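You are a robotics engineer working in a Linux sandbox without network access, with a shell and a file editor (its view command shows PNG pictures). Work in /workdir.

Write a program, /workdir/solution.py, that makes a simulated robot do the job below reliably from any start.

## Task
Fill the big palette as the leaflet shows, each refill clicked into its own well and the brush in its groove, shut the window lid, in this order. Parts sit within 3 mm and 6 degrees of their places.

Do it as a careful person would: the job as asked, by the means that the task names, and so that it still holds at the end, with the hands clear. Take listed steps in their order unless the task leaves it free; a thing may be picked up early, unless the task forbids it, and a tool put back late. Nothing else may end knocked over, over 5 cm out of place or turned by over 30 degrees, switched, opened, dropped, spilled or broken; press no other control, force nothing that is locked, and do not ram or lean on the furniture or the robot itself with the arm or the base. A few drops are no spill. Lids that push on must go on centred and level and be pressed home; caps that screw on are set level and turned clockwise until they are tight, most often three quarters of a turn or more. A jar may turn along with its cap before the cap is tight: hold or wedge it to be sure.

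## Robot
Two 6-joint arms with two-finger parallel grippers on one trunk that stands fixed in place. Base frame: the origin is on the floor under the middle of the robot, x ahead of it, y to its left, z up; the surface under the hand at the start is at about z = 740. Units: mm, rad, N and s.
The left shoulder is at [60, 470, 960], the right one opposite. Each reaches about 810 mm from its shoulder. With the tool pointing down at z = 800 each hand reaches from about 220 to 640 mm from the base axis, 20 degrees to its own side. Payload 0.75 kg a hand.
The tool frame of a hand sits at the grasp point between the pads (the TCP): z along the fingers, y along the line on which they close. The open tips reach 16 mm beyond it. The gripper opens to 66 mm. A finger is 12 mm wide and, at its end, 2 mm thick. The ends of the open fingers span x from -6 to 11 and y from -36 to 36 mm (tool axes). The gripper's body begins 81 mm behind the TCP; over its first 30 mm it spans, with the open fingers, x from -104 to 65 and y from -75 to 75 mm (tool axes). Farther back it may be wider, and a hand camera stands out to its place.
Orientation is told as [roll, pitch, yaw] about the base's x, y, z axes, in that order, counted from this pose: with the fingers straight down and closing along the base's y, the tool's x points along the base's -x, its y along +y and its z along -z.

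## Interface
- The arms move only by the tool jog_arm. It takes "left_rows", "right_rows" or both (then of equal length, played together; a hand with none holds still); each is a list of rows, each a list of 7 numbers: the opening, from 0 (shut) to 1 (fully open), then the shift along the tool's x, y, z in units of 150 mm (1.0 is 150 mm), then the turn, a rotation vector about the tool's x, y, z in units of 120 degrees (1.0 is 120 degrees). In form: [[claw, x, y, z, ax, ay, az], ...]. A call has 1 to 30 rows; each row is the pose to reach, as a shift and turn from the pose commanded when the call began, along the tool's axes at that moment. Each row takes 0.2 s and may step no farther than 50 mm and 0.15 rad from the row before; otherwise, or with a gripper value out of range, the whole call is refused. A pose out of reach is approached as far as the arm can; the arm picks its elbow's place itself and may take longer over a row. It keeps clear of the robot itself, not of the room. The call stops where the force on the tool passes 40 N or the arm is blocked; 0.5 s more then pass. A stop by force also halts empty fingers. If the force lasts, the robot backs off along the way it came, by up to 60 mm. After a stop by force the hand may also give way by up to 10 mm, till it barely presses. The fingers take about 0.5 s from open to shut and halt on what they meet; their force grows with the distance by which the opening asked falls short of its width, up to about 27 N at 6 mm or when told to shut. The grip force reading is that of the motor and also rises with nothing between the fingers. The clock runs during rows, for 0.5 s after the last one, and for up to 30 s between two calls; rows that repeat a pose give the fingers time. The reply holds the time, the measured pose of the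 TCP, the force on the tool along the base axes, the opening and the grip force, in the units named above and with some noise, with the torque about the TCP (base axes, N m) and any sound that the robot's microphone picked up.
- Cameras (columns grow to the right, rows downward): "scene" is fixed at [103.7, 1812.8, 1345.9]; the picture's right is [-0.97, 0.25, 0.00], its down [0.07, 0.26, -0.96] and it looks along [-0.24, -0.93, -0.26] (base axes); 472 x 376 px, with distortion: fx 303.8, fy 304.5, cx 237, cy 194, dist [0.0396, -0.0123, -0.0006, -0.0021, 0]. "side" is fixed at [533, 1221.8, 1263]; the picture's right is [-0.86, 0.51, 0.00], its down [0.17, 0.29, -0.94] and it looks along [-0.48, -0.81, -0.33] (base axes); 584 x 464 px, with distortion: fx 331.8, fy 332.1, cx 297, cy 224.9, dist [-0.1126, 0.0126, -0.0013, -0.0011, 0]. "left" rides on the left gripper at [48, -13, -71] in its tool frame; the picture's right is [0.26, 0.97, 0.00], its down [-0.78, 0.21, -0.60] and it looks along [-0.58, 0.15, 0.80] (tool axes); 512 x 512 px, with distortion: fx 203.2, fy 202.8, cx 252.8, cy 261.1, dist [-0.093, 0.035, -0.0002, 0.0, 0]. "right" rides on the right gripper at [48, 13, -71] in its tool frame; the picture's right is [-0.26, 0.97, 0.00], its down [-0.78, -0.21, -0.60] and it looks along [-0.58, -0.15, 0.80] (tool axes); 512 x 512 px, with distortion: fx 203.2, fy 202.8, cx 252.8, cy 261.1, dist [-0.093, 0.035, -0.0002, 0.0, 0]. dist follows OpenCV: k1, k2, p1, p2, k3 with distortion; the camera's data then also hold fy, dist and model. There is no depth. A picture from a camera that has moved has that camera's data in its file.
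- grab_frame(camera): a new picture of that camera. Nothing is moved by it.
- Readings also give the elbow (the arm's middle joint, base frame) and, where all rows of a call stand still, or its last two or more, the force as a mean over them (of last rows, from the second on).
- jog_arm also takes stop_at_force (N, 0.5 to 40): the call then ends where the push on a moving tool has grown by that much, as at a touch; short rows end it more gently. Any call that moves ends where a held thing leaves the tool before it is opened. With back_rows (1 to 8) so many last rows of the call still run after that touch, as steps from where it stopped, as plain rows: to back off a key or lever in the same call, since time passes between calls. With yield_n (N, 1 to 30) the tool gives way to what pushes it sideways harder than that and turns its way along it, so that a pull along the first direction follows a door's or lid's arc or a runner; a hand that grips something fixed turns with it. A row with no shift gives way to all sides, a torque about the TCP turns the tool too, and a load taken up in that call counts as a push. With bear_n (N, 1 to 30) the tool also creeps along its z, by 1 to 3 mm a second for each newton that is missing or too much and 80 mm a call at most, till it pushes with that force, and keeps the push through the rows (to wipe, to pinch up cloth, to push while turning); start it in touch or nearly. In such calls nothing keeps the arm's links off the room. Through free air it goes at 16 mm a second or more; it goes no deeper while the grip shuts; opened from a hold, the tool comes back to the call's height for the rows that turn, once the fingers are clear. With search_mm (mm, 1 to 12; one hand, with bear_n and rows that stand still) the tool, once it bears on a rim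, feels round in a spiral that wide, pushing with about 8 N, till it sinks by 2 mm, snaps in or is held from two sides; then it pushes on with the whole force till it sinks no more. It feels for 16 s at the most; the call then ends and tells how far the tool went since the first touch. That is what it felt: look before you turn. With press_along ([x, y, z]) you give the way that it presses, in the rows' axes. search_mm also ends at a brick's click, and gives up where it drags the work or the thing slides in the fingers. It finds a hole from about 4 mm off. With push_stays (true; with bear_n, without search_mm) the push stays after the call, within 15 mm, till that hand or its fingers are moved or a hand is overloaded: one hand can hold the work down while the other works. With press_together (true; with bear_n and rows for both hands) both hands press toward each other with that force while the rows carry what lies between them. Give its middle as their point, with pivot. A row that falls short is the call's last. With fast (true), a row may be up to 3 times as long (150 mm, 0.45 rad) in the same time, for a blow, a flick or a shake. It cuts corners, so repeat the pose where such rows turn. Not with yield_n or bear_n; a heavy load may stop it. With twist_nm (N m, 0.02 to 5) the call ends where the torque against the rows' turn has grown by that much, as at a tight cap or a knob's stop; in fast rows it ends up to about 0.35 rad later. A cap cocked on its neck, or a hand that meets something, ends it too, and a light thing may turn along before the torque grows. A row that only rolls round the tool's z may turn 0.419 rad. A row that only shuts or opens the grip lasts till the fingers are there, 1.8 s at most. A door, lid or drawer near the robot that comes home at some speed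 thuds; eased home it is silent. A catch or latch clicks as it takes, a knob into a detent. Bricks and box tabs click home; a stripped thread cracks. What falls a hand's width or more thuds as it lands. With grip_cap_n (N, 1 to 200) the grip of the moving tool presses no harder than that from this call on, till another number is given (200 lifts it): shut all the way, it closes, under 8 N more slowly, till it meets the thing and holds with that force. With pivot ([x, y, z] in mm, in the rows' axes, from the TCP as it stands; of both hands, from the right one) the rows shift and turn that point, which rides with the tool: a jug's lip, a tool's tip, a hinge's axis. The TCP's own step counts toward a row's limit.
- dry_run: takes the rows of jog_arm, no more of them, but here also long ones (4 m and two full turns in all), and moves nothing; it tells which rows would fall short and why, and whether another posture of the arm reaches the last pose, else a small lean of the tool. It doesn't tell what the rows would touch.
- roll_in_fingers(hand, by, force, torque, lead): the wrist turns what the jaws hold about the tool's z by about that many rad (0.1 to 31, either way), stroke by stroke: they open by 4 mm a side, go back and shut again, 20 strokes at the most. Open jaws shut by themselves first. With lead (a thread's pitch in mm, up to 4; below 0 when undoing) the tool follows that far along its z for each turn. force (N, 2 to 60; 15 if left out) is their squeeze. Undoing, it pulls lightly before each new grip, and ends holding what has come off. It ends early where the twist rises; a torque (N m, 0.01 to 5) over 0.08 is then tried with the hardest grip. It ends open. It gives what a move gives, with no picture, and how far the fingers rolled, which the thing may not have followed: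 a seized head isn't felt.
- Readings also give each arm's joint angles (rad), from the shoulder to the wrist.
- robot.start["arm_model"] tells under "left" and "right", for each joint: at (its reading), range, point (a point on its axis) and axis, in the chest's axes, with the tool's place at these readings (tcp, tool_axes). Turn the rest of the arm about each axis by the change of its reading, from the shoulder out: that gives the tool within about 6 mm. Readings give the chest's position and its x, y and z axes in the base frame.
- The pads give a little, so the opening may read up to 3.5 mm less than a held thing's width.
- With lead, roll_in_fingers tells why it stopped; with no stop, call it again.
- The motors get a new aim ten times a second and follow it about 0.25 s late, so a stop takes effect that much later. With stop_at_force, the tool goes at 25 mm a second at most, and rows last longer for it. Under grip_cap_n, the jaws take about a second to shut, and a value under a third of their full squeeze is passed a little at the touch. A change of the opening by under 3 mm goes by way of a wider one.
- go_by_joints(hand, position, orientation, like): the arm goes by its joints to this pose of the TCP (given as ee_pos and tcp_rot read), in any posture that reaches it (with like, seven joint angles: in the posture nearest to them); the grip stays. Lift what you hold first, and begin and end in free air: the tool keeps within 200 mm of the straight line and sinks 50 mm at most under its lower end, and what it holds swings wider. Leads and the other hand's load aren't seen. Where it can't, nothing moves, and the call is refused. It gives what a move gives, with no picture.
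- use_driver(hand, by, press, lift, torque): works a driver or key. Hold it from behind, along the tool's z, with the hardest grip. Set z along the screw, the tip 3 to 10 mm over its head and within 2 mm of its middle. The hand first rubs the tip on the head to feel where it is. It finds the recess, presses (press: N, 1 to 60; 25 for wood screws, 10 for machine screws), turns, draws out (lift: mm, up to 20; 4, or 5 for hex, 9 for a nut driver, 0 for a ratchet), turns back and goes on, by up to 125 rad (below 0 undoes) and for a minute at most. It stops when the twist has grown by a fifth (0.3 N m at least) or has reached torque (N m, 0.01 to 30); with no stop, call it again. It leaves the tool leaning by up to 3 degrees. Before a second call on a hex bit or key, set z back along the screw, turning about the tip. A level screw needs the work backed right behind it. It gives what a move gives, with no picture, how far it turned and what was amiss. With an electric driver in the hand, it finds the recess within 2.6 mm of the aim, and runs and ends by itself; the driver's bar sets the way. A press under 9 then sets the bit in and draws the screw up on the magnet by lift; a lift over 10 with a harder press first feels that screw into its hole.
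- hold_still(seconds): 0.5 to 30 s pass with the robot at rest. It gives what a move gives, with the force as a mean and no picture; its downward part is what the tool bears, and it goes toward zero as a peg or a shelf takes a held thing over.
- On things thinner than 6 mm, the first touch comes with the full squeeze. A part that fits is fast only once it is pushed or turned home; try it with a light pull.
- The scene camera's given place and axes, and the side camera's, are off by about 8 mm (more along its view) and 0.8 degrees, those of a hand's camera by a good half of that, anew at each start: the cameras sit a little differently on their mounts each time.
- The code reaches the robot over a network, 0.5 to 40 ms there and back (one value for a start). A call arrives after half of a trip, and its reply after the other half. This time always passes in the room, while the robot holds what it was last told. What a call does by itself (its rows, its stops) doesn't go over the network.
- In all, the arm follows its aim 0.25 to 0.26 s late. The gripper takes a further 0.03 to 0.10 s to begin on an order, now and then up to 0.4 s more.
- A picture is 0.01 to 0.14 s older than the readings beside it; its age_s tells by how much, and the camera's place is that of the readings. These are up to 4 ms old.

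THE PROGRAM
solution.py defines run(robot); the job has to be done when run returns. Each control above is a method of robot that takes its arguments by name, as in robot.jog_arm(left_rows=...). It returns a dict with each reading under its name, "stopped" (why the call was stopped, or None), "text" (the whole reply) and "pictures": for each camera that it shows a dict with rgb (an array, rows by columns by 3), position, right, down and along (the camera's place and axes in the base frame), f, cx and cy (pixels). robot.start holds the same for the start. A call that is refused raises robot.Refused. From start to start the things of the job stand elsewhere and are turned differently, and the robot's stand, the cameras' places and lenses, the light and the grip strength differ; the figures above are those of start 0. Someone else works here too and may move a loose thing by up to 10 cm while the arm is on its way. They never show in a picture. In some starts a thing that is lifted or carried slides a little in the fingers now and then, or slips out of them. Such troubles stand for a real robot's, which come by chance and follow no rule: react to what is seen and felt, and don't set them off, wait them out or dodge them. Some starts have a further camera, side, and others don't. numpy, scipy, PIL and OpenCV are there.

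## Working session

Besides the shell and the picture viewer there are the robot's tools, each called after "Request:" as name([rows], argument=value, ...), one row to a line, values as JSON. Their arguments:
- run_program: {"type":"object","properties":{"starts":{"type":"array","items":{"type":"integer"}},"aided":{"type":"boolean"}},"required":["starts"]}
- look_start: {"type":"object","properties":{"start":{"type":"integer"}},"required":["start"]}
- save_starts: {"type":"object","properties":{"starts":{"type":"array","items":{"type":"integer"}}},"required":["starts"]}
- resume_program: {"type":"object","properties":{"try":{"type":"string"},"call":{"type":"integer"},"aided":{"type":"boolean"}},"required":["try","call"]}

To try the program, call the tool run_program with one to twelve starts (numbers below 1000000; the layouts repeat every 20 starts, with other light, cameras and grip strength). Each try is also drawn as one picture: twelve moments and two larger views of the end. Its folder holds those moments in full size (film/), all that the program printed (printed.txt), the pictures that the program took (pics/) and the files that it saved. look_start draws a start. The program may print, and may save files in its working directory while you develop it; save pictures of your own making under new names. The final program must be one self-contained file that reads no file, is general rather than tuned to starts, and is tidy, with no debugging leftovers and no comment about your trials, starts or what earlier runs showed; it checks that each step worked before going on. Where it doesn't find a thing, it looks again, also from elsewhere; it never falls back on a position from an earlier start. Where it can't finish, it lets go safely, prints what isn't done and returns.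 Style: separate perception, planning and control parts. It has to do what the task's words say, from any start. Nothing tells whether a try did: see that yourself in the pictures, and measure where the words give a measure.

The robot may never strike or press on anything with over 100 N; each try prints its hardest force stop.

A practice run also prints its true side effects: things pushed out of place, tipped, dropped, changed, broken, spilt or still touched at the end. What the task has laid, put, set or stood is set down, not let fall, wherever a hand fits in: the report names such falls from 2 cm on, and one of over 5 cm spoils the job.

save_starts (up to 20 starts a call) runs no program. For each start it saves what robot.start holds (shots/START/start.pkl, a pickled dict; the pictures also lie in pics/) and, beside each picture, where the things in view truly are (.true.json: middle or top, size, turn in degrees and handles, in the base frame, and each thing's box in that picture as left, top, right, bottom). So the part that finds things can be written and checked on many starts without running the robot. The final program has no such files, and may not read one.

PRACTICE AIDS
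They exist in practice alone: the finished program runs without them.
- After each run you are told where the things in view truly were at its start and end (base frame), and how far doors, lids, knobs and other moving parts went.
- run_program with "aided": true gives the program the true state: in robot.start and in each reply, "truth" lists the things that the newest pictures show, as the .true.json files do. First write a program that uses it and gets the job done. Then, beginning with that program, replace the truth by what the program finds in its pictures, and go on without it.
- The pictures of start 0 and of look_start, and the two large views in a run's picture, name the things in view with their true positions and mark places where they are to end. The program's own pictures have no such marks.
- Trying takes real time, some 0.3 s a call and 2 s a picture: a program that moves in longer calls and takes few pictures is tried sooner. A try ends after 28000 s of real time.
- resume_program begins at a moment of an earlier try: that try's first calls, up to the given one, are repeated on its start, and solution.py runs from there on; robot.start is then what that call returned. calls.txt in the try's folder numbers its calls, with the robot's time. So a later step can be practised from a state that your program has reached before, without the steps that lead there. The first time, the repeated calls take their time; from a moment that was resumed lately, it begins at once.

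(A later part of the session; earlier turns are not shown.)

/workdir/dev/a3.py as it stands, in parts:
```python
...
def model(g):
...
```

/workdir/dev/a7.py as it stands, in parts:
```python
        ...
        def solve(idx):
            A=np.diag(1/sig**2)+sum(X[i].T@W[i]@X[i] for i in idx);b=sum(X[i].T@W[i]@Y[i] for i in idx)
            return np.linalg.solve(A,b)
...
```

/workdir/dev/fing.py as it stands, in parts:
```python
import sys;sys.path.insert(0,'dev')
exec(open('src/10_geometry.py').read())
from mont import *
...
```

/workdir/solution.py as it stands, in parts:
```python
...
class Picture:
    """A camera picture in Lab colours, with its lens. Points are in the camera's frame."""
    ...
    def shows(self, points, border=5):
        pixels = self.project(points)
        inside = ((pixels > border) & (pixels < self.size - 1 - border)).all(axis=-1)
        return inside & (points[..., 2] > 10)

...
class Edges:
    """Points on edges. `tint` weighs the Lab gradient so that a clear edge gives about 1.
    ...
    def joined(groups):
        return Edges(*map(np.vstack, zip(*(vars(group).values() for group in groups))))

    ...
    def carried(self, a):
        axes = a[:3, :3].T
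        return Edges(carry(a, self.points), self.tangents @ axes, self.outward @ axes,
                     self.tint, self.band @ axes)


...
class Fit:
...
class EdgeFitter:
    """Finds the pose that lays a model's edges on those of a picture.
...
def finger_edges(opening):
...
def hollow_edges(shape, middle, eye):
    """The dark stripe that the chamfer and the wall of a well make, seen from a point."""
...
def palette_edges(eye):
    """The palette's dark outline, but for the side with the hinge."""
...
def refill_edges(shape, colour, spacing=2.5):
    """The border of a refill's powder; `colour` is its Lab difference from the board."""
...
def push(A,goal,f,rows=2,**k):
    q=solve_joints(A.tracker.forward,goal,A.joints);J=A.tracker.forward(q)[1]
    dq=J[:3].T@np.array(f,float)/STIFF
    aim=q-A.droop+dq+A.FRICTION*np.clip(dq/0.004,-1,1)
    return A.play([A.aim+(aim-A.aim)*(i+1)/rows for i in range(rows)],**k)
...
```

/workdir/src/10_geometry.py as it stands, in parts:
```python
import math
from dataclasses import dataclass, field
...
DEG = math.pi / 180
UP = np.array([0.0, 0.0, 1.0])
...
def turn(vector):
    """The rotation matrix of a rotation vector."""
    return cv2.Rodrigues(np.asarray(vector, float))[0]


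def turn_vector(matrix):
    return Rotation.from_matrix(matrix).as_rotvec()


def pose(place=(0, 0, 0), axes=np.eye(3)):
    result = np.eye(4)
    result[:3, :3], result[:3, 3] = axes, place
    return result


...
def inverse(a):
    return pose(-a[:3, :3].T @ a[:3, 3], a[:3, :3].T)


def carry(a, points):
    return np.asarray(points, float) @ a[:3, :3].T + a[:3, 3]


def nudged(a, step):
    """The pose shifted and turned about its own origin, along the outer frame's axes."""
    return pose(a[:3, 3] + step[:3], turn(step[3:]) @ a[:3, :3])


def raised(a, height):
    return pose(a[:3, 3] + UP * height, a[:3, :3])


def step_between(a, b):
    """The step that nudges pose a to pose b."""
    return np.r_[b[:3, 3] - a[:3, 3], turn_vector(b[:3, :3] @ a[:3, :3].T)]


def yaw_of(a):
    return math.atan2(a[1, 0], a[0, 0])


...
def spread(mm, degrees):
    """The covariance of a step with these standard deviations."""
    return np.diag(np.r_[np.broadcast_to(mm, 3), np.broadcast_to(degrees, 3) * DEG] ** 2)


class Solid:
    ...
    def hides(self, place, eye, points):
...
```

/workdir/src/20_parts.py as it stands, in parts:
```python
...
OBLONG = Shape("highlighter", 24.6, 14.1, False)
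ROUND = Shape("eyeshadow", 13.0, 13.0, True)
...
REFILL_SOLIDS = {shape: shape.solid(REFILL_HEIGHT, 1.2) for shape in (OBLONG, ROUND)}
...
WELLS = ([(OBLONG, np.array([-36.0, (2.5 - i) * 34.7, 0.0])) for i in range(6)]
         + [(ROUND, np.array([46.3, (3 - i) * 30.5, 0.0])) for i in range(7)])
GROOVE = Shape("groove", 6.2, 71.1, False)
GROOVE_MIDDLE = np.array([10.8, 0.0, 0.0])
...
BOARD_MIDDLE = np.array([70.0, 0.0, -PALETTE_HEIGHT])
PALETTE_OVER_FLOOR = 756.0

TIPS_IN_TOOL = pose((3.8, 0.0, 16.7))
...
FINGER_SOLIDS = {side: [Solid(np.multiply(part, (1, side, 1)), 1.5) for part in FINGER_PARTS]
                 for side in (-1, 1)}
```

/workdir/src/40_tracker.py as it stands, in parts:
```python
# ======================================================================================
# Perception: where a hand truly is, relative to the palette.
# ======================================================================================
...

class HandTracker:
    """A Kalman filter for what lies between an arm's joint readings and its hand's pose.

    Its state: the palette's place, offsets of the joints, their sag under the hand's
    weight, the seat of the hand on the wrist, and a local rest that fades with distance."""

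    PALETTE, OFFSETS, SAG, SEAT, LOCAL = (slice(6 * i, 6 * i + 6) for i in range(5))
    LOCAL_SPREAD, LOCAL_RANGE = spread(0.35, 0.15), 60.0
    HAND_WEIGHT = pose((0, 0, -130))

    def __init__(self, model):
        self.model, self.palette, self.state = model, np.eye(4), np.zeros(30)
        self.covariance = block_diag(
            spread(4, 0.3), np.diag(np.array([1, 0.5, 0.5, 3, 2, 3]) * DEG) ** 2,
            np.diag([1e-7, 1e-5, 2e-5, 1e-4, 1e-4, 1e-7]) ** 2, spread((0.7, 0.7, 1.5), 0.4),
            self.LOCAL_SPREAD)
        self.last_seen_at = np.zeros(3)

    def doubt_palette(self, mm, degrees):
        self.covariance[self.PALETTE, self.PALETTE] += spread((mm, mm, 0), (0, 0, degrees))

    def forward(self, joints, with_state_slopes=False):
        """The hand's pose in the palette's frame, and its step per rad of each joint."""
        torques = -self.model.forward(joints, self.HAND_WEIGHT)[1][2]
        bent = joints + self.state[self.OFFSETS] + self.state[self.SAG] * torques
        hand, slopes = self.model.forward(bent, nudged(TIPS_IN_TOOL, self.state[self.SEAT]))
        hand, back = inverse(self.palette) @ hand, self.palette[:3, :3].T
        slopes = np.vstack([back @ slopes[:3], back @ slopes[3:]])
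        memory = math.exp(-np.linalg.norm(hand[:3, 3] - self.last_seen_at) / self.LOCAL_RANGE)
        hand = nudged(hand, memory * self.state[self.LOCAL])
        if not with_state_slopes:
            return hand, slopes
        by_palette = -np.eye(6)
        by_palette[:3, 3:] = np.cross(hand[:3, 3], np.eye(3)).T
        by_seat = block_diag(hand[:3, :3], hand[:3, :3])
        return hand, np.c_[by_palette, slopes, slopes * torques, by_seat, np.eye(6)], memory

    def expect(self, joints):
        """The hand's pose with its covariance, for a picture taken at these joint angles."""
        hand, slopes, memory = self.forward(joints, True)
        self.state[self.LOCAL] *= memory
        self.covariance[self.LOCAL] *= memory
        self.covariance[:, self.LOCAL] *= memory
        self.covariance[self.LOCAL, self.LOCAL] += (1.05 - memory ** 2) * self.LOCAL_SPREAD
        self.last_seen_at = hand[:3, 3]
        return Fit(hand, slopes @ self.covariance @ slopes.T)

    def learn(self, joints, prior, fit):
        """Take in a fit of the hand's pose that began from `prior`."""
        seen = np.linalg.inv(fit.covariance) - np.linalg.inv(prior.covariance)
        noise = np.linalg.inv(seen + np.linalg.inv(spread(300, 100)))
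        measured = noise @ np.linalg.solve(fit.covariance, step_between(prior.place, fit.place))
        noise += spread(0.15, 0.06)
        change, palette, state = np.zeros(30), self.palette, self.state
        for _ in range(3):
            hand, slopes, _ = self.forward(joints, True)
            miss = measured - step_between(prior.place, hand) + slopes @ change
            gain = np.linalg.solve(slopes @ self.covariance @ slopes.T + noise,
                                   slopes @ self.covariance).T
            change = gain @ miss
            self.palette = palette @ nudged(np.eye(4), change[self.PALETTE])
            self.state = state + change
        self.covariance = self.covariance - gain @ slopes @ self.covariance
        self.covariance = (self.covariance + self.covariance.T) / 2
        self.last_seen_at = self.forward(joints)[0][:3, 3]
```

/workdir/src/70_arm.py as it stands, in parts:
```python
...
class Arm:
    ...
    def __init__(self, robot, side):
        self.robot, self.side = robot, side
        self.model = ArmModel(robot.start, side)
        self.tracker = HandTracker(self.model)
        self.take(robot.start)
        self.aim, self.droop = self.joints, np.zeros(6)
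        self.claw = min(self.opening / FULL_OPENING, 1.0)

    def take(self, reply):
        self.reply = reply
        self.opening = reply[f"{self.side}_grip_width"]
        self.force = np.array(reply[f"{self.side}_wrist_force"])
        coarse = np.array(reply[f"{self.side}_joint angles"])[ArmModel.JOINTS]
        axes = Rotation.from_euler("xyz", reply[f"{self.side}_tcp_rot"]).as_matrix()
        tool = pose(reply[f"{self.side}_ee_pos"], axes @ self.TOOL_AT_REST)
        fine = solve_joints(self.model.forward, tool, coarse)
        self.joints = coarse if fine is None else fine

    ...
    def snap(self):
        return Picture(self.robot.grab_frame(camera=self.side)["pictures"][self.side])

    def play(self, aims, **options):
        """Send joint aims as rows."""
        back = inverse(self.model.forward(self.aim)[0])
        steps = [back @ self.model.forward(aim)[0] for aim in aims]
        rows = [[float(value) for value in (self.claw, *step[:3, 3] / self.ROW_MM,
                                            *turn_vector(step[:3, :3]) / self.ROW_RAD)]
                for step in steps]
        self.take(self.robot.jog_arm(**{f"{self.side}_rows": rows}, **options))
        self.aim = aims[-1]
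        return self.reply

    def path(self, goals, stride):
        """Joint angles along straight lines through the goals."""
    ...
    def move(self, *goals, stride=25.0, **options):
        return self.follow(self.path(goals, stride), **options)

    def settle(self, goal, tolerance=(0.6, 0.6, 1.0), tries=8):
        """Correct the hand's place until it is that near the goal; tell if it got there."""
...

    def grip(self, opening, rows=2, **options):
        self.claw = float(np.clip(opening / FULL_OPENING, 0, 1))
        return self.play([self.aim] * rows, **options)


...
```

```bash
cd /workdir; cat runs/007_start0/printed.txt | cut -c1-220 | sed ':a;N;$!ba;s/\n   truth/ |/g' | head -70
```

```text
mount 115 116
mount 116 116
 look 546 575 [-0.02  0.03 -0.   -0.01 -0.01  0.  ]
 look 461 498 [-0.05 -0.45  0.09 -0.03  0.   -0.05]
 look 323 347 [ 0.13 -0.12 -0.07  0.23 -0.06  0.18]
 look 15 15 [ 0.56 -0.18  0.68 -0.05 -0.13 -0.  ]
 refill cherry 30 30 [ 137.8  -212.07    6.99] [-0.01 -0.    0.  ] [0.15 0.18 0.29 0.3  0.3  0.3 ]
True
settled t 19.3 [ 138.24 -212.24    4.81] [ 0.44 -0.17  0.82 -0.06 -0.23  0.13] F [-2.1 -0.9  2. ] w 40.4 0.0  
grip t 20.4 [ 138.1  -212.36    4.61] [ 0.3  -0.29  0.62 -0.06 -0.11  0.13] F [0.7 1.1 2.4] w 24.4 27.3   | cherry [ 139. -212.    8.] 90.0 0
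lift t 21.2 [ 135.04 -212.7    18.7 ] [-2.76 -0.64 -1.29 -0.1   0.53 -0.18] F [ 0.5 -0.2 -5.8] w 24.4 26.6   | cherry [ 135. -213.   22.] 90.0 0
hover t 24.7 [48.15 30.94  9.38] [ 1.55  0.73 -0.23 -0.14 -0.24 -0.04] F [0.1 0.6 3.7] w 24.4 27.4  
 look 132 152 [-0.03  0.18 -0.05  0.08 -0.02  0.03]
 refill cherry 20 20 [48.28 31.12 12.06] [ 0.53 -0.39 -0.02] [0.24 0.35 0.73 1.46 1.65 0.3 ] | cherry [48. 31. 13.] 90.0 1
held [-0.01 -0.18 -2.72]
True
hover t 25.6 [46.36 30.93  7.06] [ 0.24  0.44 -0.22  0.12 -0.09 -0.14] F [3.8 5.4 1. ] w 24.4 26.4   | cherry [47. 31. 11.] 89.0 0
touch t 26.4 [46.97 31.7   5.35] [ 0.85  1.21 -1.93  0.29 -0.26 -0.13] F [-0.1  0.8  2.8] w 24.4 27.3   | cherry [48. 31.  9.] 90.0 0
push2 t 27.3 [46.13 29.91  3.69] [ 0.01 -0.58 -3.59 -0.16  0.04 -0.14] F [-1.6 -0.9  2.8] w 24.4 26.6   | cherry [46. 30.  7.] 90.0 0
push5 t 28.3 [45.72 30.42  1.57] [-0.4  -0.07 -5.71  0.13 -0.13 -0.1 ] F [2.5 5.1 5.9] w 24.4 26.3  heard: snap | cherry [46. 30.  6.] 89.0 0
push10 t 29.2 [45.82 30.32  1.47] [-0.3  -0.18 -5.81  0.13 -0.13 -0.1 ] F [-1.8 -1.9 12.1] w 24.4 27.3   | cherry [46. 30.  6.] 89.0 0
push15 t 30.2 [45.92 30.25  0.19] [-0.21 -0.24 -7.09 -0.04 -0.06 -0.11] F [-2.6 -2.8 16.9] w 24.4 26.9  heard: pop | cherry [46. 30.  6.] 89.0 0
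push20 t 31.1 [46.01 30.27  0.08] [-0.12 -0.23 -7.2   0.02 -0.06 -0.1 ] F [-0.2 -1.  23. ] w 24.4 26.5  heard: snap | cherry [46. 30.  6.] 89.0 0
push26 t 32.1 [46.11 30.37 -0.02] [-0.02 -0.13 -7.3   0.02 -0.06 -0.11] F [ 0.4  1.3 29.6] w 24.4 26.9   | cherry [46. 30.  6.] 90.0 0
push32 t 33.0 [46.13 30.37 -0.11] [ 0.   -0.12 -7.39  0.02 -0.12 -0.1 ] F [-4.1 -4.1 35.1] w 24.4 26.6   | cherry [46. 30.  6.] 90.0 0
open t 35.1 [44.23 30.06  0.41] [-1.89 -0.43 -6.87 -0.27  0.06  0.11] F [-3.3 -3.2  7.9] w 34.2 0.1   | cherry [47. 30.  5.] 89.0 0 | palette [2. 0. 2.] -90.0 0
up t 35.9 [43.56 28.65 16.36]  F [ 0.5  1.  -4.6] w 34.3 0.2  
 look 176 193 [-0.07  0.54  0.   -0.03  0.05  0.21]
 refill cherry 30 30 [46.21 30.65  4.97] [-0.12 -0.    0.  ] [0.18 0.3  0.7  1.51 1.65 0.3 ] | cherry [47. 30.  5.] 89.0 0
push2 t 42.8 [45.38 28.14  5.81] [-0.92 -2.36  0.81 -0.19  0.09 -0.04] F [0.4 1.3 1.3] w 0.2 18.8   | cherry [47. 30.  5.] 89.0 0
push5 t 43.7 [44.25 26.73  4.64] [-2.05 -3.77 -0.36 -0.46  0.27 -0.15] F [-1.1  0.5  5.6] w 0.2 18.8  heard: snap | cherry [47. 30.  5.] 89.0 0
push10 t 44.7 [44.32 26.73  4.53] [-1.98 -3.77 -0.47 -0.4   0.32 -0.15] F [ 4.8  6.8 11.9] w 0.2 19.0   | cherry [47. 30.  5.] 89.0 0
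push15 t 45.6 [44.33 26.7   4.42] [-1.97 -3.8  -0.58 -0.23  0.21 -0.19] F [ 5.5  6.4 17.2] w 0.2 19.2   | cherry [47. 30.  5.] 89.0 0
push20 t 46.6 [44.36 26.61  4.41] [-1.94 -3.89 -0.59 -0.   -0.03 -0.28] F [ 1.6  1.3 18. ] w 0.2 17.9   | cherry [47. 30.  5.] 89.0 0
push26 t 47.5 [44.4  26.62  4.26] [-1.9  -3.88 -0.74  0.34 -0.04 -0.32] F [ 4.3  7.  24.8] w 0.2 18.7   | cherry [47. 30.  5.] 89.0 0
push32 t 48.5 [44.42 26.61  4.15] [-1.88 -3.89 -0.85  0.57 -0.21 -0.3 ] F [ 4.7  5.5 29.6] w 0.2 18.6   | cherry [47. 30.  5.] 89.0 0
push38 t 49.9 [43.32 26.75  5.13] [-2.98 -3.75  0.13  0.69 -0.21 -0.23] F [-0.1  0.1  0.5] w 0.2 0.0 stopped in row 2 (right hand): the force on the tool passed its limit at 40 N (the readings are from after the stop); t | cherry [46. 30.  6.] 90.0 0 | palette [2. 0. 2.] -90.0 0
 look 220 241 [ 0.15 -0.33  0.08 -0.03  0.03 -0.06]
Traceback (most recent call last):
  File "solution.py", line 710, in run
    A.move(pose(pl[:3,3]+UP*25,ax));pic=look(A,done)
    ~~~~~~^^^^^^^^^^^^^^^^^^^^^^^^^
  File "solution.py", line 604, in move
    return self.follow(self.path(goals, stride), **options)
           ~~~~~~~~~~~^^^^^^^^^^^^^^^^^^^^^^^^^^^^^^^^^^^^^
  File "solution.py", line 596, in follow
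    if self.play(aims[first:first + self.MOST_ROWS], **options)["stopped"]:
       ~~~~~~~~~^^^^^^^^^^^^^^^^^^^^^^^^^^^^^^^^^^^^^^^^^^^^^^^
  File "solution.py", line 570, in play
    self.take(self.robot.jog_arm(**{f"{self.side}_rows": rows}, **options))
              ~~~~~~~~~~~~~~~~~~^^^^^^^^^^^^^^^^^^^^^^^^^^^^^^^^^^^^^^^^^^
Refused: row 1 steps farther than a row can; nothing moved
```

```bash
cd /workdir; python - <<'E'
s=open('src/40_tracker.py').read()
i=s.index('class HandTracker')
s=s[:i]+'''class HandTracker:
    """A Kalman filter for what lies between an arm's joint readings and its hand's pose.

    Its state: the palette's slip on the bench, the bench's place, offsets of the joints, their
    sag under the hand's weight, the hand's seat on the wrist, and a rest that fades with distance."""

    PALETTE, BENCH, OFFSETS, SAG, SEAT, LOCAL = (slice(6 * i, 6 * i + 6) for i in range(6))
    LOCAL_SPREAD, LOCAL_RANGE = spread(0.35, 0.15), 60.0
    HAND_WEIGHT = pose((0, 0, -130))

    def __init__(self, model):
        self.model, self.state, self.last_seen_at = model, np.zeros(36), np.zeros(3)
        self.covariance = block_diag(
            spread(0, 0), spread((5, 5, 3), 0.3),
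            np.diag(np.array([1, 0.5, 0.5, 3, 2, 3]) * DEG) ** 2,
            np.diag([1e-7, 1e-5, 2e-5, 1e-4, 1e-4, 1e-7]) ** 2, spread((0.7, 0.7, 1.5), 0.4),
            self.LOCAL_SPREAD)

    def doubt_palette(self, mm, degrees):
        """Allow for a slip of the palette of at least this size."""
        diagonal = np.arange(6)
        self.covariance[diagonal, diagonal] = np.maximum(
            self.covariance[diagonal, diagonal], spread((mm, mm, 0), (0, 0, degrees)).diagonal())

    def forward(self, joints, with_state_slopes=False):
        """The hand's pose on the bench, and its step per rad of each joint."""
        torques = -self.model.forward(joints, self.HAND_WEIGHT)[1][2]
        bent = joints + self.state[self.OFFSETS] + self.state[self.SAG] * torques
        hand, slopes = self.model.forward(bent, nudged(TIPS_IN_TOOL, self.state[self.SEAT]))
        hand = nudged(np.eye(4), self.state[self.BENCH]) @ raised(hand, -BENCH_HEIGHT)
        memory = math.exp(-np.linalg.norm(hand[:3, 3] - self.last_seen_at) / self.LOCAL_RANGE)
        hand = nudged(hand, memory * self.state[self.LOCAL])
        if not with_state_slopes:
            return hand, slopes
        by_seat = block_diag(hand[:3, :3], hand[:3, :3])
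        return hand, np.c_[lever(hand[:3, 3]), slopes, slopes * torques, by_seat, np.eye(6)], memory

    def seen_from(self, palette, joints):
        """The hand's pose as it seems if the palette is taken to lie there, and its slopes."""
        hand, slopes, _ = self.forward(joints, True)
        hand = palette @ inverse(nudged(palette, self.state[self.PALETTE])) @ hand
        return hand, np.c_[-lever(hand[:3, 3] - palette[:3, 3]), slopes]

    def expect(self, joints, palette):
        """What a fit of the hand's pose to the palette's edges should give."""
        hand, _, memory = self.forward(joints, True)
        self.state[self.LOCAL] *= memory
        self.covariance[self.LOCAL] *= memory
        self.covariance[:, self.LOCAL] *= memory
        self.covariance[self.LOCAL, self.LOCAL] += (1.05 - memory ** 2) * self.LOCAL_SPREAD
        self.last_seen_at = hand[:3, 3]
        hand, slopes = self.seen_from(palette, joints)
        return Fit(hand, slopes @ self.covariance @ slopes.T)

    def learn(self, joints, palette, prior, fit):
        """Take in a fit that began from `prior`, and return the palette's new pose."""
        seen = np.linalg.inv(fit.covariance) - np.linalg.inv(prior.covariance)
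        noise = np.linalg.inv(seen + np.linalg.inv(spread(300, 100)))
        measured = noise @ np.linalg.solve(fit.covariance, step_between(prior.place, fit.place))
        noise += spread(0.15, 0.06)
        before = self.state
        for _ in range(3):
            hand, slopes = self.seen_from(palette, joints)
            miss = measured - step_between(prior.place, hand) + slopes @ (self.state - before)
            gain = np.linalg.solve(slopes @ self.covariance @ slopes.T + noise,
                                   slopes @ self.covariance).T
            self.state = before + gain @ miss
            self.last_seen_at = self.forward(joints)[0][:3, 3]
        self.covariance = self.covariance - gain @ slopes @ self.covariance
        self.covariance = (self.covariance + self.covariance.T) / 2
        palette = nudged(palette, self.state[self.PALETTE])
        self.state[self.PALETTE] = 0
        return palette
'''
s=s.replace("relative to the palette.","relative to the bench and the palette.")
open('src/40_tracker.py','w').write(s)
s=open('src/10_geometry.py').read()
s=s.replace('''def yaw_of(a):''','''def lever(offset):
    """Turns the step of a pose into that of a pose which rides on it at this offset."""
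    result = np.eye(6)
    result[:3, 3:] = np.cross(np.eye(3), offset).T
    return result


def yaw_of(a):''')
open('src/10_geometry.py','w').write(s)
s=open('src/20_parts.py').read()
s=s.replace("PALETTE_OVER_FLOOR = 756.0","BENCH_HEIGHT = 756.0")
open('src/20_parts.py','w').write(s)
s=open('src/70_arm.py').read()
s=s.replace('''        self.aim = aims[-1]
''','''        self.aim = self.joints if "now the measured one" in self.reply["text"] else aims[-1]
''')
s=s.replace('''        self.reply = reply
''','''        self.reply = reply
        self.heard += [word for line in reply["text"].splitlines() if line.startswith("heard:")
                       for word in re.findall("[a-z]+", line[6:])]
''')
s=s.replace('''        self.take(robot.start)''','''        self.heard = []
        self.take(robot.start)''')
s=s.replace('''    ROW_MM,''','''    STIFFNESS = np.array([43.0, 265.0, 227.0, 10.0, 37.0, 10.4]) * 1e3
    ROW_MM,''')
s=s.replace('''    def grip(self''','''    def push(self, goal, force, rows=2):
        """Aim so that the hand, resting on something at the goal, bears on it with this force."""
        joints = self.path([goal], 50.0)[-1]
        bend = self.tracker.forward(joints)[1][:3].T @ force / self.STIFFNESS
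        headings = np.clip((joints - self.joints) / 0.002 + bend / 0.004, -1, 1)
        aim = joints - self.droop + bend + headings * self.FRICTION
        return self.play(list(np.linspace(self.aim, aim, rows + 1)[1:]))

    def grip(self''')
open('src/70_arm.py','w').write(s)
E
sed -i 's/^import math/import math\nimport re/' src/10_geometry.py
cat > dev/x0.py <<'E'
import pickle,time
np.set_printoptions(precision=1, suppress=True, linewidth=200)
U=np.array([1,1,1,DEG,DEG,DEG])
COL=dict(pearl=(30,0,0),gold=(15,0,45),copper=(0,30,40),rose=(8,25,-3),lilac=(2,22,-32),bronze=(-20,16,22),ivory=(25,-3,12),peach=(12,18,35),cherry=(-22,45,22),plum=(-22,32,-32),navy=(-22,10,-42),moss=(-12,-26,22),charcoal=(-30,0,-4))
LAY=dict(pearl=(70,232),gold=(-20,165),copper=(160,232),rose=(160,165),lilac=(-20,232),bronze=(70,165),ivory=(70,-212),peach=(104,-152),cherry=(138,-212),plum=(-32,-152),navy=(2,-212),moss=(172,-152),charcoal=(36,-152))
SH={k:(OBLONG if v[1]>0 else ROUND) for k,v in LAY.items()}
LOG=[]
class S: pal=None;pal0=None;done=[]
def visible(E,pic,cam,hand,w):
    eye=cam[:3,3]
    E=E[pic.shows(carry(inverse(cam),E.points))]
    for s in(-1,1):
        for B in FINGER_SOLIDS[s]: E=E[~B.hides(hand@pose((0,s*w/2,0)),eye,E.points)]
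    return E
def scene(pic,mount,w,held):
    def f(hand):
        cam=hand@mount;eye=cam[:3,3];e=carry(inverse(S.pal),eye)
        G=[palette_edges(e)]+[hollow_edges(s,m,e) for i,(s,m) in enumerate(WELLS) if list(LAY)[i] not in S.done]+[hollow_edges(GROOVE,GROOVE_MIDDLE,e)]
        E=Edges.joined(G)
        for k in S.done: E=E[~REFILL_SOLIDS[SH[k]].hides(pose(WELLS[list(LAY).index(k)][1]+UP*5),e,E.points)]
        E=Edges.joined([E]+[refill_edges(SH[k],np.array(COL[k],float)+(25,0,0),3.5).carried(pose(WELLS[list(LAY).index(k)][1]+UP*5)) for k in S.done])
        E=visible(E.carried(S.pal),pic,cam,hand,w)
        r=np.linalg.norm(E.points-eye,axis=1);E=E[(eye[2]/r**2*203>0.3)]
        if held: E=E[~REFILL_SOLIDS[held[0]].hides(hand@held[1],eye,E.points)]
        return E
    return f
def calib(A):
    pic=Picture(A.robot.start['pictures'][A.side]);m0=inverse(A.model.rest_tool@TIPS_IN_TOOL)@pic.camera_as_read
    E=finger_edges(66.);F=EdgeFitter(pic,np.eye(4),True)
    f=F.fit(lambda p:E,m0,spread((3.5,3.5,5),0.35))
    f=F.fit(lambda p:E,f.place,spread((3.5,3.5,5),0.3))
    A.mount=f.place;print('mount',f.found,f.sought)
def down(yaw,tilt=0): return turn(UP*yaw*DEG)@Arm.TOOL_AT_REST@turn((0,-tilt*DEG,0))
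def look(A,held=None,first=False):
    pic=A.snap();prior=A.tracker.expect(A.joints,S.pal);F=EdgeFitter(pic,A.mount,True);sc=scene(pic,A.mount,A.opening,held)
    if first:
        c=[F.fit(sc,nudged(prior.place,np.random.default_rng(k).standard_normal(6)*[4,4,4,.04,.04,.04]),spread(5,2)) for k in range(10)]
        g=max(c,key=lambda c:c.found);wide=Fit(g.place,spread(3,1));fit=F.fit(sc,wide.place,wide.covariance);prior=wide
    else: fit=F.fit(sc,prior.place,prior.covariance)
    if fit.share>.4 and fit.found>25: S.pal=A.tracker.learn(A.joints,S.pal,prior,fit)
    print(' look',fit.found,fit.sought,step_between(prior.place,fit.place)/U,'pal',(step_between(S.pal0,S.pal)/U)[[0,1,5]])
    LOG.append(('pic',A.side,A.hand,A.mount,A.opening))
    return pic
def fit_refill(A,pic,k,guess,cov):
    hand=A.hand;cam=hand@A.mount
    def f(pl):
        E=refill_edges(SH[k],np.array(COL[k],float))
        return visible(E.carried(pl),pic,cam,hand,A.opening).carried(inverse(pl))
    fit=EdgeFitter(pic,cam,False).fit(f,guess,cov)
    print(' refill',k,fit.found,fit.sought,fit.place[:3,3]-S.P,turn_vector(fit.place[:3,:3])/DEG,np.sqrt(np.diag(fit.covariance))/U)
    return fit
def state(A,tag,goal=None,k=None):
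    r=A.reply
    LOG.append(('st',tag,A.side,A.joints,A.aim,A.droop.copy(),r))
    tr=[(np.array(t['centre'])-S.P-[0,0,752],t.get('yaw'),t.get('tilt')) for t in r.get('truth',[]) if k and k in t['name']]
    print(tag,A.hand[:3,3]-S.P,'' if goal is None else step_between(goal,A.hand)/U,'F',A.force,'w',A.opening,(r['stopped'] or '')[:90],A.heard or '','|',*(tr[0] if tr else ()));A.heard=[]
def setup(robot):
    R=Arm(robot,'right');L=Arm(robot,'left')
    S.P=np.array([t['centre'] for t in robot.start['truth'] if 'palette' in t['name']][0])+[-2,0,-754];S.pal=S.pal0=pose(S.P)
    for A in(R,L): calib(A)
    return R,L,S.P
def tilt_for(A,pts):
    sh=A.model.points[1];t=0
    for p in pts:
        d=p[:2]-sh[:2];need=abs(d[1])-np.sqrt(max(580**2-d[0]**2,0));t=max(t,np.degrees(np.arcsin(np.clip(need/200,0,1))))
    return t
E
cat > dev/x1.py <<'E'
def one(A,k,cap,depth=3.5):
    wi=list(LAY).index(k);sg=1 if A.side=='right' else -1
    pl=S.pal0@pose((*LAY[k],7));seat=lambda:S.pal@pose(WELLS[wi][1]+UP*5)
    tilt=tilt_for(A,[pl[:3,3],seat()[:3,3]]);print('=====',k,tilt,cap)
    ax=down(90*sg,tilt);W=SH[k].half_x*2
    A.claw=min(1,(W+14)/66)
    A.move(pose(pl[:3,3]+UP*22,ax));pic=look(A)
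    pl=fit_refill(A,pic,k,pl,spread((3,3,.3),(.3,.3,2))).place
    g=pose(pl[:3,3]-UP*depth,pl[:3,:3]@ax)
    A.move(raised(g,8));A.move(g);A.settle(g);state(A,'settled',g)
    A.grip(0,grip_cap_n=cap);state(A,'grip',g,k)
    held=inverse(A.hand)@pl
    A.move(raised(g,18));state(A,'lift',raised(g,18),k)
    A.move(raised(seat(),19)@inverse(held));A.move(raised(seat(),11)@inverse(held))
    pic=look(A,(SH[k],held));f=fit_refill(A,pic,k,A.hand@held,spread((1,1,1),(2,2,2)));state(A,'hover',None,k)
    held=inverse(A.hand)@f.place;print('held',held[:3,3])
    ax=turn(UP*(yaw_of(S.pal)-yaw_of(f.place))*(SH[k] is OBLONG))@A.hand[:3,:3]
    g=pose(seat()[:3,3]-ax@held[:3,3],ax);ok=A.settle(raised(g,5.5));state(A,'hover%d'%ok,g,k)
    A.move(raised(g,2),free=False);state(A,'touch',g,k)
    for f in (2,3,5,7,9,12,15):
        A.push(pose((*g[:2,3],A.hand[2,3]),ax),np.array((0,0,-f)));sn='snap' in A.heard;state(A,'push%d'%f,g,k)
        if sn:break
    A.grip(W+6);state(A,'open',g,k)
    A.move(raised(g,15),free=False);state(A,'up',None,k)
    A.grip(0,grip_cap_n=200,rows=1);g=pose(seat()[:3,3],ax);A.move(raised(g,4));A.settle(raised(g,4),(1,1,1.5));state(A,'above',g,k)
    A.move(g,free=False)
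    for f in (3,8,14):
        A.push(pose((*g[:2,3],A.hand[2,3]),ax),np.array((0,0,-f)));state(A,'press%d'%f,g,k)
    A.push(A.hand,np.array((0,0,-1)));state(A,'ease',g,k);A.claw=.6;A.move(raised(g,25),free=False);state(A,'up',None,k)
    for B in S.arms: B.tracker.doubt_palette(1.5,.7)
    pic=look(A);fit_refill(A,pic,k,seat(),spread((1,1,1),(2,2,.3)));S.done.append(k)
def run(robot):
  try:
    R,L,P=setup(robot);S.arms=R,L
    W=lambda x,y,z:P+(x,y,z)
    R.move(pose(W(0,-300,200),down(90)))
    A=L
    A.move(pose(W(0,60,130),down(0)));look(A,first=True)
    A.move(pose(W(0,90,80),down(-90)));look(A)
    A.move(pose(W(0,0,50),down(-90)));look(A)
    for k,cap in zip(list(LAY)[:4],(200,10,200,10)): one(A,k,cap)
    L.move(pose(W(0,300,200),down(-90)))
    A=R
    A.move(pose(W(0,-60,130),down(0)));look(A,first=True)
    A.move(pose(W(0,-90,80),down(90)));look(A)
    for k,cap in zip(list(LAY)[6:10],(200,10,200,10)): one(A,k,cap)
  finally: pickle.dump(LOG,open('log.pkl','wb'))
E
cat src/*.py dev/x0.py dev/x1.py > solution.py
```

```text
(no output)
```

Request:
run_program(starts=[0], aided=true)

```text
start 0: the program crashed; ended at 109 s after 109 calls; force stops 0; side effects: refill case is still touched; picture: runs/008_start0/film.png
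truly, at the start (base frame, mm): pink eye brush middle [375.0, -330.0, 761.0], turned 0.0 degrees; pearl highlighter refill middle [375.0, 172.0, 759.0], turned -90.0 degrees; gold highlighter refill middle [285.0, 105.0, 759.0], turned -90.0 degrees; copper highlighter refill middle [465.0, 172.0, 759.0], turned -90.0 degrees; rose highlighter refill middle [465.0, 105.0, 759.0], turned -90.0 degrees; lilac highlighter refill middle [285.0, 172.0, 759.0], turned -90.0 degrees; bronze highlighter refill middle [375.0, 105.0, 759.0], turned -90.0 degrees; ivory eyeshadow refill middle [375.0, -272.0, 759.0], turned 90.0 degrees; peach eyeshadow refill middle [409.0, -212.0, 759.0], turned 90.0 degrees; cherry eyeshadow refill middle [443.0, -272.0, 759.0], turned 90.0 degrees; plum eyeshadow refill middle [273.0, -212.0, 759.0], turned 90.0 degrees; navy eyeshadow refill middle [307.0, -272.0, 759.0], turned 90.0 degrees; moss eyeshadow refill middle [477.0, -212.0, 759.0], turned 90.0 degrees; charcoal eyeshadow refill middle [341.0, -212.0, 759.0], turned 90.0 degrees; window lid middle [445.0, -60.0, 750.0], turned to 180.0 degrees (shut 0.0, open 180.0); big refill palette middle [307.0, -60.0, 754.0], turned -90.0 degrees
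truly, at the end (base frame, mm): pink eye brush middle [375.0, -330.0, 761.0], turned 0.0 degrees; pearl highlighter refill middle [265.0, 36.0, 760.0], turned -89.0 degrees; gold highlighter refill middle [266.0, -7.0, 758.0], turned -89.0 degrees; copper highlighter refill middle [266.0, -41.0, 759.0], turned -90.0 degrees; rose highlighter refill middle [465.0, 105.0, 759.0], turned -90.0 degrees; lilac highlighter refill middle [285.0, 172.0, 759.0], turned -90.0 degrees; bronze highlighter refill middle [375.0, 105.0, 759.0], turned -90.0 degrees; ivory eyeshadow refill middle [375.0, -272.0, 759.0], turned 90.0 degrees; peach eyeshadow refill middle [409.0, -212.0, 759.0], turned 90.0 degrees; cherry eyeshadow refill middle [443.0, -272.0, 759.0], turned 90.0 degrees; plum eyeshadow refill middle [273.0, -212.0, 759.0], turned 90.0 degrees; navy eyeshadow refill middle [307.0, -272.0, 759.0], turned 90.0 degrees; moss eyeshadow refill middle [477.0, -212.0, 759.0], turned 90.0 degrees; charcoal eyeshadow refill middle [341.0, -212.0, 759.0], turned 90.0 degrees; window lid middle [442.0, -57.0, 750.0], turned to 180.0 degrees (shut 0.0, open 180.0); big refill palette middle [304.0, -58.0, 754.0], turned -89.0 degrees
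truly, parts that move: window lid turns from 0 (shut) to 180 (open) degrees: 180 at the start, 180 to 180 on the way, 180 at the end
9.0 2
held [ 0.2  0.2 -4.2]
hover1 [-39.3  18.2   6.8] [-0.2 -0.3  6.  -0.1 -0.4  0.3] F [ 1.  -4.1 -0.1] w 48.0   | [-39.  18.  12.] -89.0 2
touch [-39.4  18.5   3.1] [-0.2  0.   2.3 -0.1  0.   0.2] F [-4.9 11.   2.5] w 48.0   | [-39.  19.   8.] -89.0 2
push2 [-39.3  18.8   1.9] [-0.1  0.3  1.2  0.2  0.1  0.2] F [-4.3 11.6  2.7] w 48.0   | [-39.  19.   7.] -89.0 2
push3 [-39.3  18.6   1.8] [-0.2  0.1  1.   0.1  0.1  0.2] F [ 2.3 -5.3  5.5] w 48.0   | [-39.  19.   7.] -89.0 2
push5 [-39.3  18.5   1.8] [-0.1 -0.   1.  -0.2  0.   0.1] F [ 1.5 -2.9  8.7] w 48.0   | [-39.  19.   7.] -89.0 2
push7 [-39.3  18.5   1.8] [-0.1 -0.   1.  -0.2  0.   0.1] F [ 1.  -2.9  9.6] w 48.0   | [-39.  19.   7.] -89.0 2
push9 [-39.3  18.6   1.8] [-0.2  0.1  1.  -0.2  0.1  0.2] F [-2.9  6.6  9.4] w 48.0   | [-39.  19.   7.] -89.0 2
push12 [-39.3  18.6   1.7] [-0.2  0.1  0.9 -0.1  0.1  0.3] F [ 1.  -4.1 14.3] w 48.0   | [-39.  19.   7.] -89.0 2
push15 [-39.3  18.5   1.6] [-0.2  0.   0.8 -0.1  0.1  0.2] F [ 3.7 -8.4 18.4] w 48.0   | [-39.  19.   7.] -89.0 2
open [-36.5  18.9   1.4] [ 2.7  0.5  0.7 -0.4  0.3  0.7] F [ 2.2 -4.  17.6] w 54.5   | [-39.  19.   7.] -90.0 0
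Traceback (most recent call last):
  File "solution.py", line 766, in run
    for k,cap in zip(list(LAY)[:4],(200,10,200,10)): one(A,k,cap)
                                                     ~~~^^^^^^^^^
  File "solution.py", line 749, in one
    A.move(raised(g,15),free=False);state(A,'up',None,k)
    ~~~~~~^^^^^^^^^^^^^^^^^^^^^^^^^
  File "solution.py", line 624, in move
    return self.follow(self.path(goals, stride), **options)
           ~~~~~~~~~~~^^^^^^^^^^^^^^^^^^^^^^^^^^^^^^^^^^^^^
  File "solution.py", line 616, in follow
    if self.play(aims[first:first + self.MOST_ROWS], **options)["stopped"]:
       ~~~~~~~~~^^^^^^^^^^^^^^^^^^^^^^^^^^^^^^^^^^^^^^^^^^^^^^^
  File "solution.py", line 590, in play
    self.take(self.robot.jog_arm(**{f"{self.side}_rows": rows}, **options))
              ~~~~~~~~~~~~~~~~~~^^^^^^^^^^^^^^^^^^^^^^^^^^^^^^^^^^^^^^^^^^
Refused: row 1 steps farther than a row can; nothing moved
```

```bash
cd /workdir; cat runs/008_start0/printed.txt | cut -c1-180 | head -75; ls runs/008_start0/pics/*.png | tr '\n' ' '
```

```text
mount 115 116
mount 116 116
 look 419 570 [ 0.2  0.  -0.  -0.   0.1 -0. ] pal [0. 0. 0.]
 look 344 484 [0.4 0.3 0.7 0.  0.7 0.1] pal [0. 0. 0.]
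 look 353 456 [-0.5 -0.9 -0.5 -0.3 -0.1  0. ] pal [0. 0. 0.]
===== pearl 0 200
 look 36 64 [-1.3  0.7 -0.7  0.1  0.  -0.2] pal [0. 0. 0.]
 refill pearl 60 60 [ 69.3 233.1   6.8] [0.1 0.  0. ] [0.1 0.2 0.3 0.3 0.3 0.5]
settled [ 69.1 232.5   3.9] [-0.2 -0.6  0.5 -0.5 -0.3 -0.1] F [ 2.7 -3.1 -1.8] w 62.9   |
grip [ 68.8 234.4   4.1] [-0.4  1.3  0.7 -0.  -0.2 -0.1] F [ 5.  -3.4  0.2] w 48.2   | [ 70. 234.   8.] -90.0 2
lift [ 66.9 235.5  19.8] [-2.4  2.4 -1.5  0.3  0.3  0. ] F [ 0.6 -0.9 -5.1] w 48.2   | [ 68. 235.  24.] -90.0 1
 look 41 62 [ 0.7  0.5 -0.3  0.  -0.  -0. ] pal [0. 0. 0.]
 refill pearl 3 27 [-34.1  86.8  18.9] [-0.4 -0.4 -0.1] [0.4 1.  1.  2.  2.  1.9]
hover [-35.1  88.   16.2]  F [ 0.9 -0.5  3.7] w 0.0   | [-36.  93.   8.] -93.0 9
held [-1.3  1.  -2.7]
hover1 [-37.2  88.    8.3] [-0.2  0.   6.1  0.   0.4  0. ] F [0.2 0.8 0.6] w 0.0   | [-36.  93.   7.] -93.0 9
touch [-36.6  87.1   7.4] [ 0.4 -0.8  5.1 -0.2 -0.1  0. ] F [ 1.9 -4.4 11.2] w 0.0   | [-35.  93.   7.] -93.0 9
push2 [-36.7  86.9   7.4] [ 0.3 -1.   5.1 -0.2 -0.1  0. ] F [ 0.6 -2.6  7.9] w 0.0   | [-35.  92.   7.] -93.0 9
push3 [-37.   87.3   7.6] [ 0.  -0.7  5.4 -0.1 -0.   0. ] F [0.2 0.2 6.3] w 0.0   | [-36.  93.   7.] -93.0 9
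push5 [-37.1  87.4   7.4] [-0.1 -0.6  5.2 -0.1 -0.   0. ] F [ 1.6 -4.7  9.9] w 0.0   | [-36.  93.   7.] -93.0 9
push7 [-37.1  87.2   7.3] [-0.1 -0.7  5.  -0.2 -0.1  0. ] F [ 3.1 -7.9 11.4] w 0.0   | [-36.  93.   7.] -93.0 9
push9 [-37.1  87.4   7.3] [-0.2 -0.6  5.  -0.4 -0.1  0. ] F [ 1.2 -3.6 13.4] w 0.0   | [-36.  93.   7.] -93.0 9
push12 [-37.2  87.5   7.2] [-0.2 -0.5  4.9  0.1  0.1  0. ] F [-0.9  4.9 16.9] w 0.0   | [-36.  93.   7.] -93.0 9
push15 [-37.2  87.1   7. ] [-0.2 -0.8  4.7 -0.2 -0.   0. ] F [ 2.5 -5.9 21.7] w 0.0   | [-36.  93.   7.] -93.0 9
open [-29.   87.9   7.6] [ 8.  -0.1  5.4 -0.7 -0.2  1.2] F [ 0.1  1.4 18.9] w 54.0   | [-37.  93.   7.] -91.0 10
up [-37.   91.4  14.3]  F [ 2.7 -4.5 -4.5] w 55.0   | [-37.  94.   8.] -90.0 10
above [-36.   87.5   9.8] [-0.   0.8  4.8  0.4  0.   0.2] F [-2.   6.1 -0.4] w 0.0   | [-37.  94.   8.] -90.0 10
press3 [-34.8  83.8   7.1] [ 1.2 -3.   2.1 -0.7 -0.3  0.3] F [ 1.8 -3.2  3.3] w 0.0   | [-37.  94.   7.] -90.0 9
press8 [-35.   84.1   7. ] [ 1.  -2.6  2.  -0.6 -0.2  0. ] F [ 0.9 -0.8  9.6] w 0.0   | [-37.  94.   7.] -90.0 10
press14 [-35.1  84.4   6.7] [ 0.9 -2.4  1.7 -0.5 -0.1  0. ] F [ 2.5 -4.  17.1] w 0.0   | [-37.  95.   7.] -90.0 10
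ease [-34.9  84.4   7.1] [ 1.1 -2.4  2.1 -0.5 -0.3  0.1] F [-1.1  1.1  6.2] w 0.0   | [-37.  95.   8.] -90.0 10
up [-36.9  88.7  25.4]  F [ 0.8  0.2 -4.5] w 40.2   | [-39.  95.   8.] -88.0 10
 look 234 309 [ 3.  -0.8  0.5  0.2  0.1 -0.5] pal [-2.1  1.1  0.5]
 refill pearl 10 52 [-38.9  87.5   5.8] [ 0.3 -0.5  0.5] [0.3 1.  0.7 2.  1.9 0.3]
===== gold 0 10
 look 162 284 [ 0.2  0.4 -0.2 -0.1 -0.1  0.1] pal [-2.2  1.   0.5]
 refill gold 58 58 [-20.2 165.9   7.1] [-0.  -0.   0.1] [0.1 0.1 0.3 0.3 0.3 0.4]
settled [-19.6 166.6   2.5] [ 0.6  0.7 -1.1 -0.2 -0.9 -0.2] F [ 5.2 -7.6 -5.3] w 62.8   |
grip [-20.5 166.5   2.4] [-0.3  0.6 -1.1 -0.5 -0.7 -0.2] F [ 3.3 -5.9 -0.4] w 48.5   | [-20. 165.   7.] -90.0 0
lift [-24.3 170.   19.4] [-4.1  4.2 -2.2  0.5  0.5  0.1] F [-1.1 -0.3 -5.8] w 48.5   | [-24. 169.  24.] -90.0 1
 look 243 344 [ 0.2 -0.4 -0.3  0.   0.  -0. ] pal [-2.2  1.1  0.5]
 refill gold 44 44 [-35.9  51.5  18.2] [-0.5 -0.7  1.3] [0.3 0.3 0.6 0.9 1.3 0.7]
hover [-35.8  51.5  13.3]  F [ 0.9 -1.2  2.8] w 48.5   | [-36.  51.  19.] -89.0 0
held [-0.1  0.  -4.9]
hover1 [-38.1  52.3   5.5] [ 0.5 -0.6  5.4 -0.8  0.1 -0.2] F [ 2.2 -3.5 -0.1] w 48.5   | [-38.  52.  11.] -90.0 1
touch [-38.8  54.1   3. ] [-0.1  1.3  2.8 -0.   0.  -0.1] F [-2.5  8.7  3. ] w 48.5   | [-39.  54.   8.] -90.0 0
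push2 [-38.9  53.9   2.7] [-0.3  1.1  2.5 -0.1  0.1  0.2] F [-1.4  5.3  3.5] w 48.5   | [-39.  54.   8.] -90.0 0
push3 [-38.7  53.9   2.1] [-0.1  1.   2.   0.1 -0.1 -0.1] F [-2.5  8.7  5.6] w 48.5   | [-39.  53.   7.] -90.0 1
push5 [-38.8  53.8   2. ] [-0.1  0.9  1.9  0.1 -0.   0. ] F [-2.5  6.3  7.1] w 48.6   | [-39.  53.   7.] -90.0 1
push7 [-38.8  53.8   1.7] [-0.2  0.9  1.6  0.1  0.3  0.1] F [ 2.  -2.8  9.6] w 48.6   | [-39.  53.   7.] -90.0 1
push9 [-38.8  53.7   1.6] [-0.2  0.9  1.5 -0.1  0.3  0.3] F [ 3.3 -5.1 14.5] w 48.4   | [-39.  53.   7.] -90.0 1
push12 [-38.9  53.6   1.8] [-0.3  0.8  1.6 -0.1  0.   0.2] F [ 1.8 -1.5 14.2] w 48.2   | [-39.  53.   7.] -90.0 1
push15 [-39.   53.7   1.6] [-0.4  0.8  1.5 -0.3  0.2  0.3] F [ 0.3 -0.3 15.7] w 48.2   | [-39.  53.   7.] -90.0 1
open [-37.2  54.1   1.4] [ 1.4  1.2  1.3 -0.2  0.2  0.4] F [ 2.4 -2.6 15.9] w 55.1   | [-39.  53.   7.] -89.0 0
up [-37.5  57.6   7.4]  F [ 1.8 -2.8 -5.9] w 55.4   | [-39.  53.   7.] -89.0 0
above [-38.6  53.8   9.9] [0.1 1.  4.9 0.3 0.2 0.1] F [-2.8  6.7 -0.2] w 0.0  ['snap'] | [-39.  53.   6.] -90.0 0
press3 [-39.8  54.5   6.2] [-1.2  1.7  1.2  0.2  0.3 -0.1] F [-3.5  7.4  3.8] w 0.0   | [-39.  53.   6.] -89.0 0
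press8 [-39.7  54.4   6. ] [-1.1  1.6  1.   0.3  0.  -0.1] F [ 0.8 -0.2 11. ] w 0.0   | [-39.  53.   6.] -90.0 0
press14 [-39.8  54.2   5.8] [-1.2  1.4  0.8 -0.1  0.1  0.1] F [ 1.8 -4.8 18.9] w 0.0   | [-39.  53.   6.] -89.0 0
ease [-39.8  54.4   6.1] [-1.2  1.6  1.1 -0.1  0.1  0.1] F [ 2.  -3.8  2.4] w 0.0   | [-39.  53.   6.] -90.0 0
up [-40.3  58.8  26.8]  F [ 1.1  0.4 -4.1] w 39.9   | [-39.  53.   6.] -89.0 0
 look 232 359 [ 0.8 -0.6 -0.1  0.1  0.  -0. ] pal [-2.9  1.7  0.5]
 refill gold 51 51 [-39.4  53.7   5.7] [-0.4 -0.4  0.6] [0.2 0.3 0.6 1.1 1.  0.3]
===== copper 0 200
 look 0 0 [0. 0. 0. 0. 0. 0.] pal [-2.9  1.7  0.5]
 refill copper 58 58 [159.6 233.4   7. ] [ 0.  -0.  -0.1] [0.1 0.1 0.3 0.3 0.3 0.4]
settled [160.  233.    3.5] [ 0.4 -0.4 -0.  -0.  -0.3 -0.1] F [ 5.1 -1.9  0.5] w 63.1   |
grip [159.2 233.5   3.1] [-0.4  0.1 -0.4 -0.  -0.3 -0.1] F [ 4.8 -3.9  0.4] w 48.0   | [160. 232.   7.] -90.0 2
lift [155.5 235.2  17.4] [-4.   1.8 -4.1  0.3  0.6  0. ] F [ 1.4 -0.3 -5.1] w 48.0   | [156. 234.  22.] -90.0 1
 look 219 314 [ 0.  -0.  -0.1  0.1 -0.  -0.1] pal [-2.9  1.7  0.6]
 refill copper 41 43 [-39.3  15.6  19.6] [-0.4 -1.7  0.7] [0.4 0.4 0.7 1.  1.4 0.7]
hover [-39.5  15.4  15.4]  F [-0.8 -0.1  3.1] w 48.0   | [-40.  16.  20.] -89.0 2
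held [ 0.2  0.2 -4.2]
hover1 [-39.3  18.2   6.8] [-0.2 -0.3  6.  -0.1 -0.4  0.3] F [ 1.  -4.1 -0.1] w 48.0   | [-39.  18.  12.] -89.0 2
touch [-39.4  18.5   3.1] [-0.2  0.   2.3 -0.1  0.   0.2] F [-4.9 11.   2.5] w 48.0   | [-39.  19.   8.] -89.0 2
runs/008_start0/pics/000_left.png runs/008_start0/pics/000_right.png runs/008_start0/pics/000_scene.png runs/008_start0/pics/000_side.png runs/008_start0/pics/004_left.png runs/008_start0/pics/007_left.png runs/008_start0/pics/009_left.png runs/008_start0/pics/011_left.png runs/008_start0/pics/023_left.png runs/008_start0/pics/053_left.png runs/008_start0/pics/055_left.png runs/008_start0/pics/073_left.png runs/008_start0/pics/102_left.png runs/008_start0/pics/104_left.png runs/008_start0/pics/114_left.png 
```

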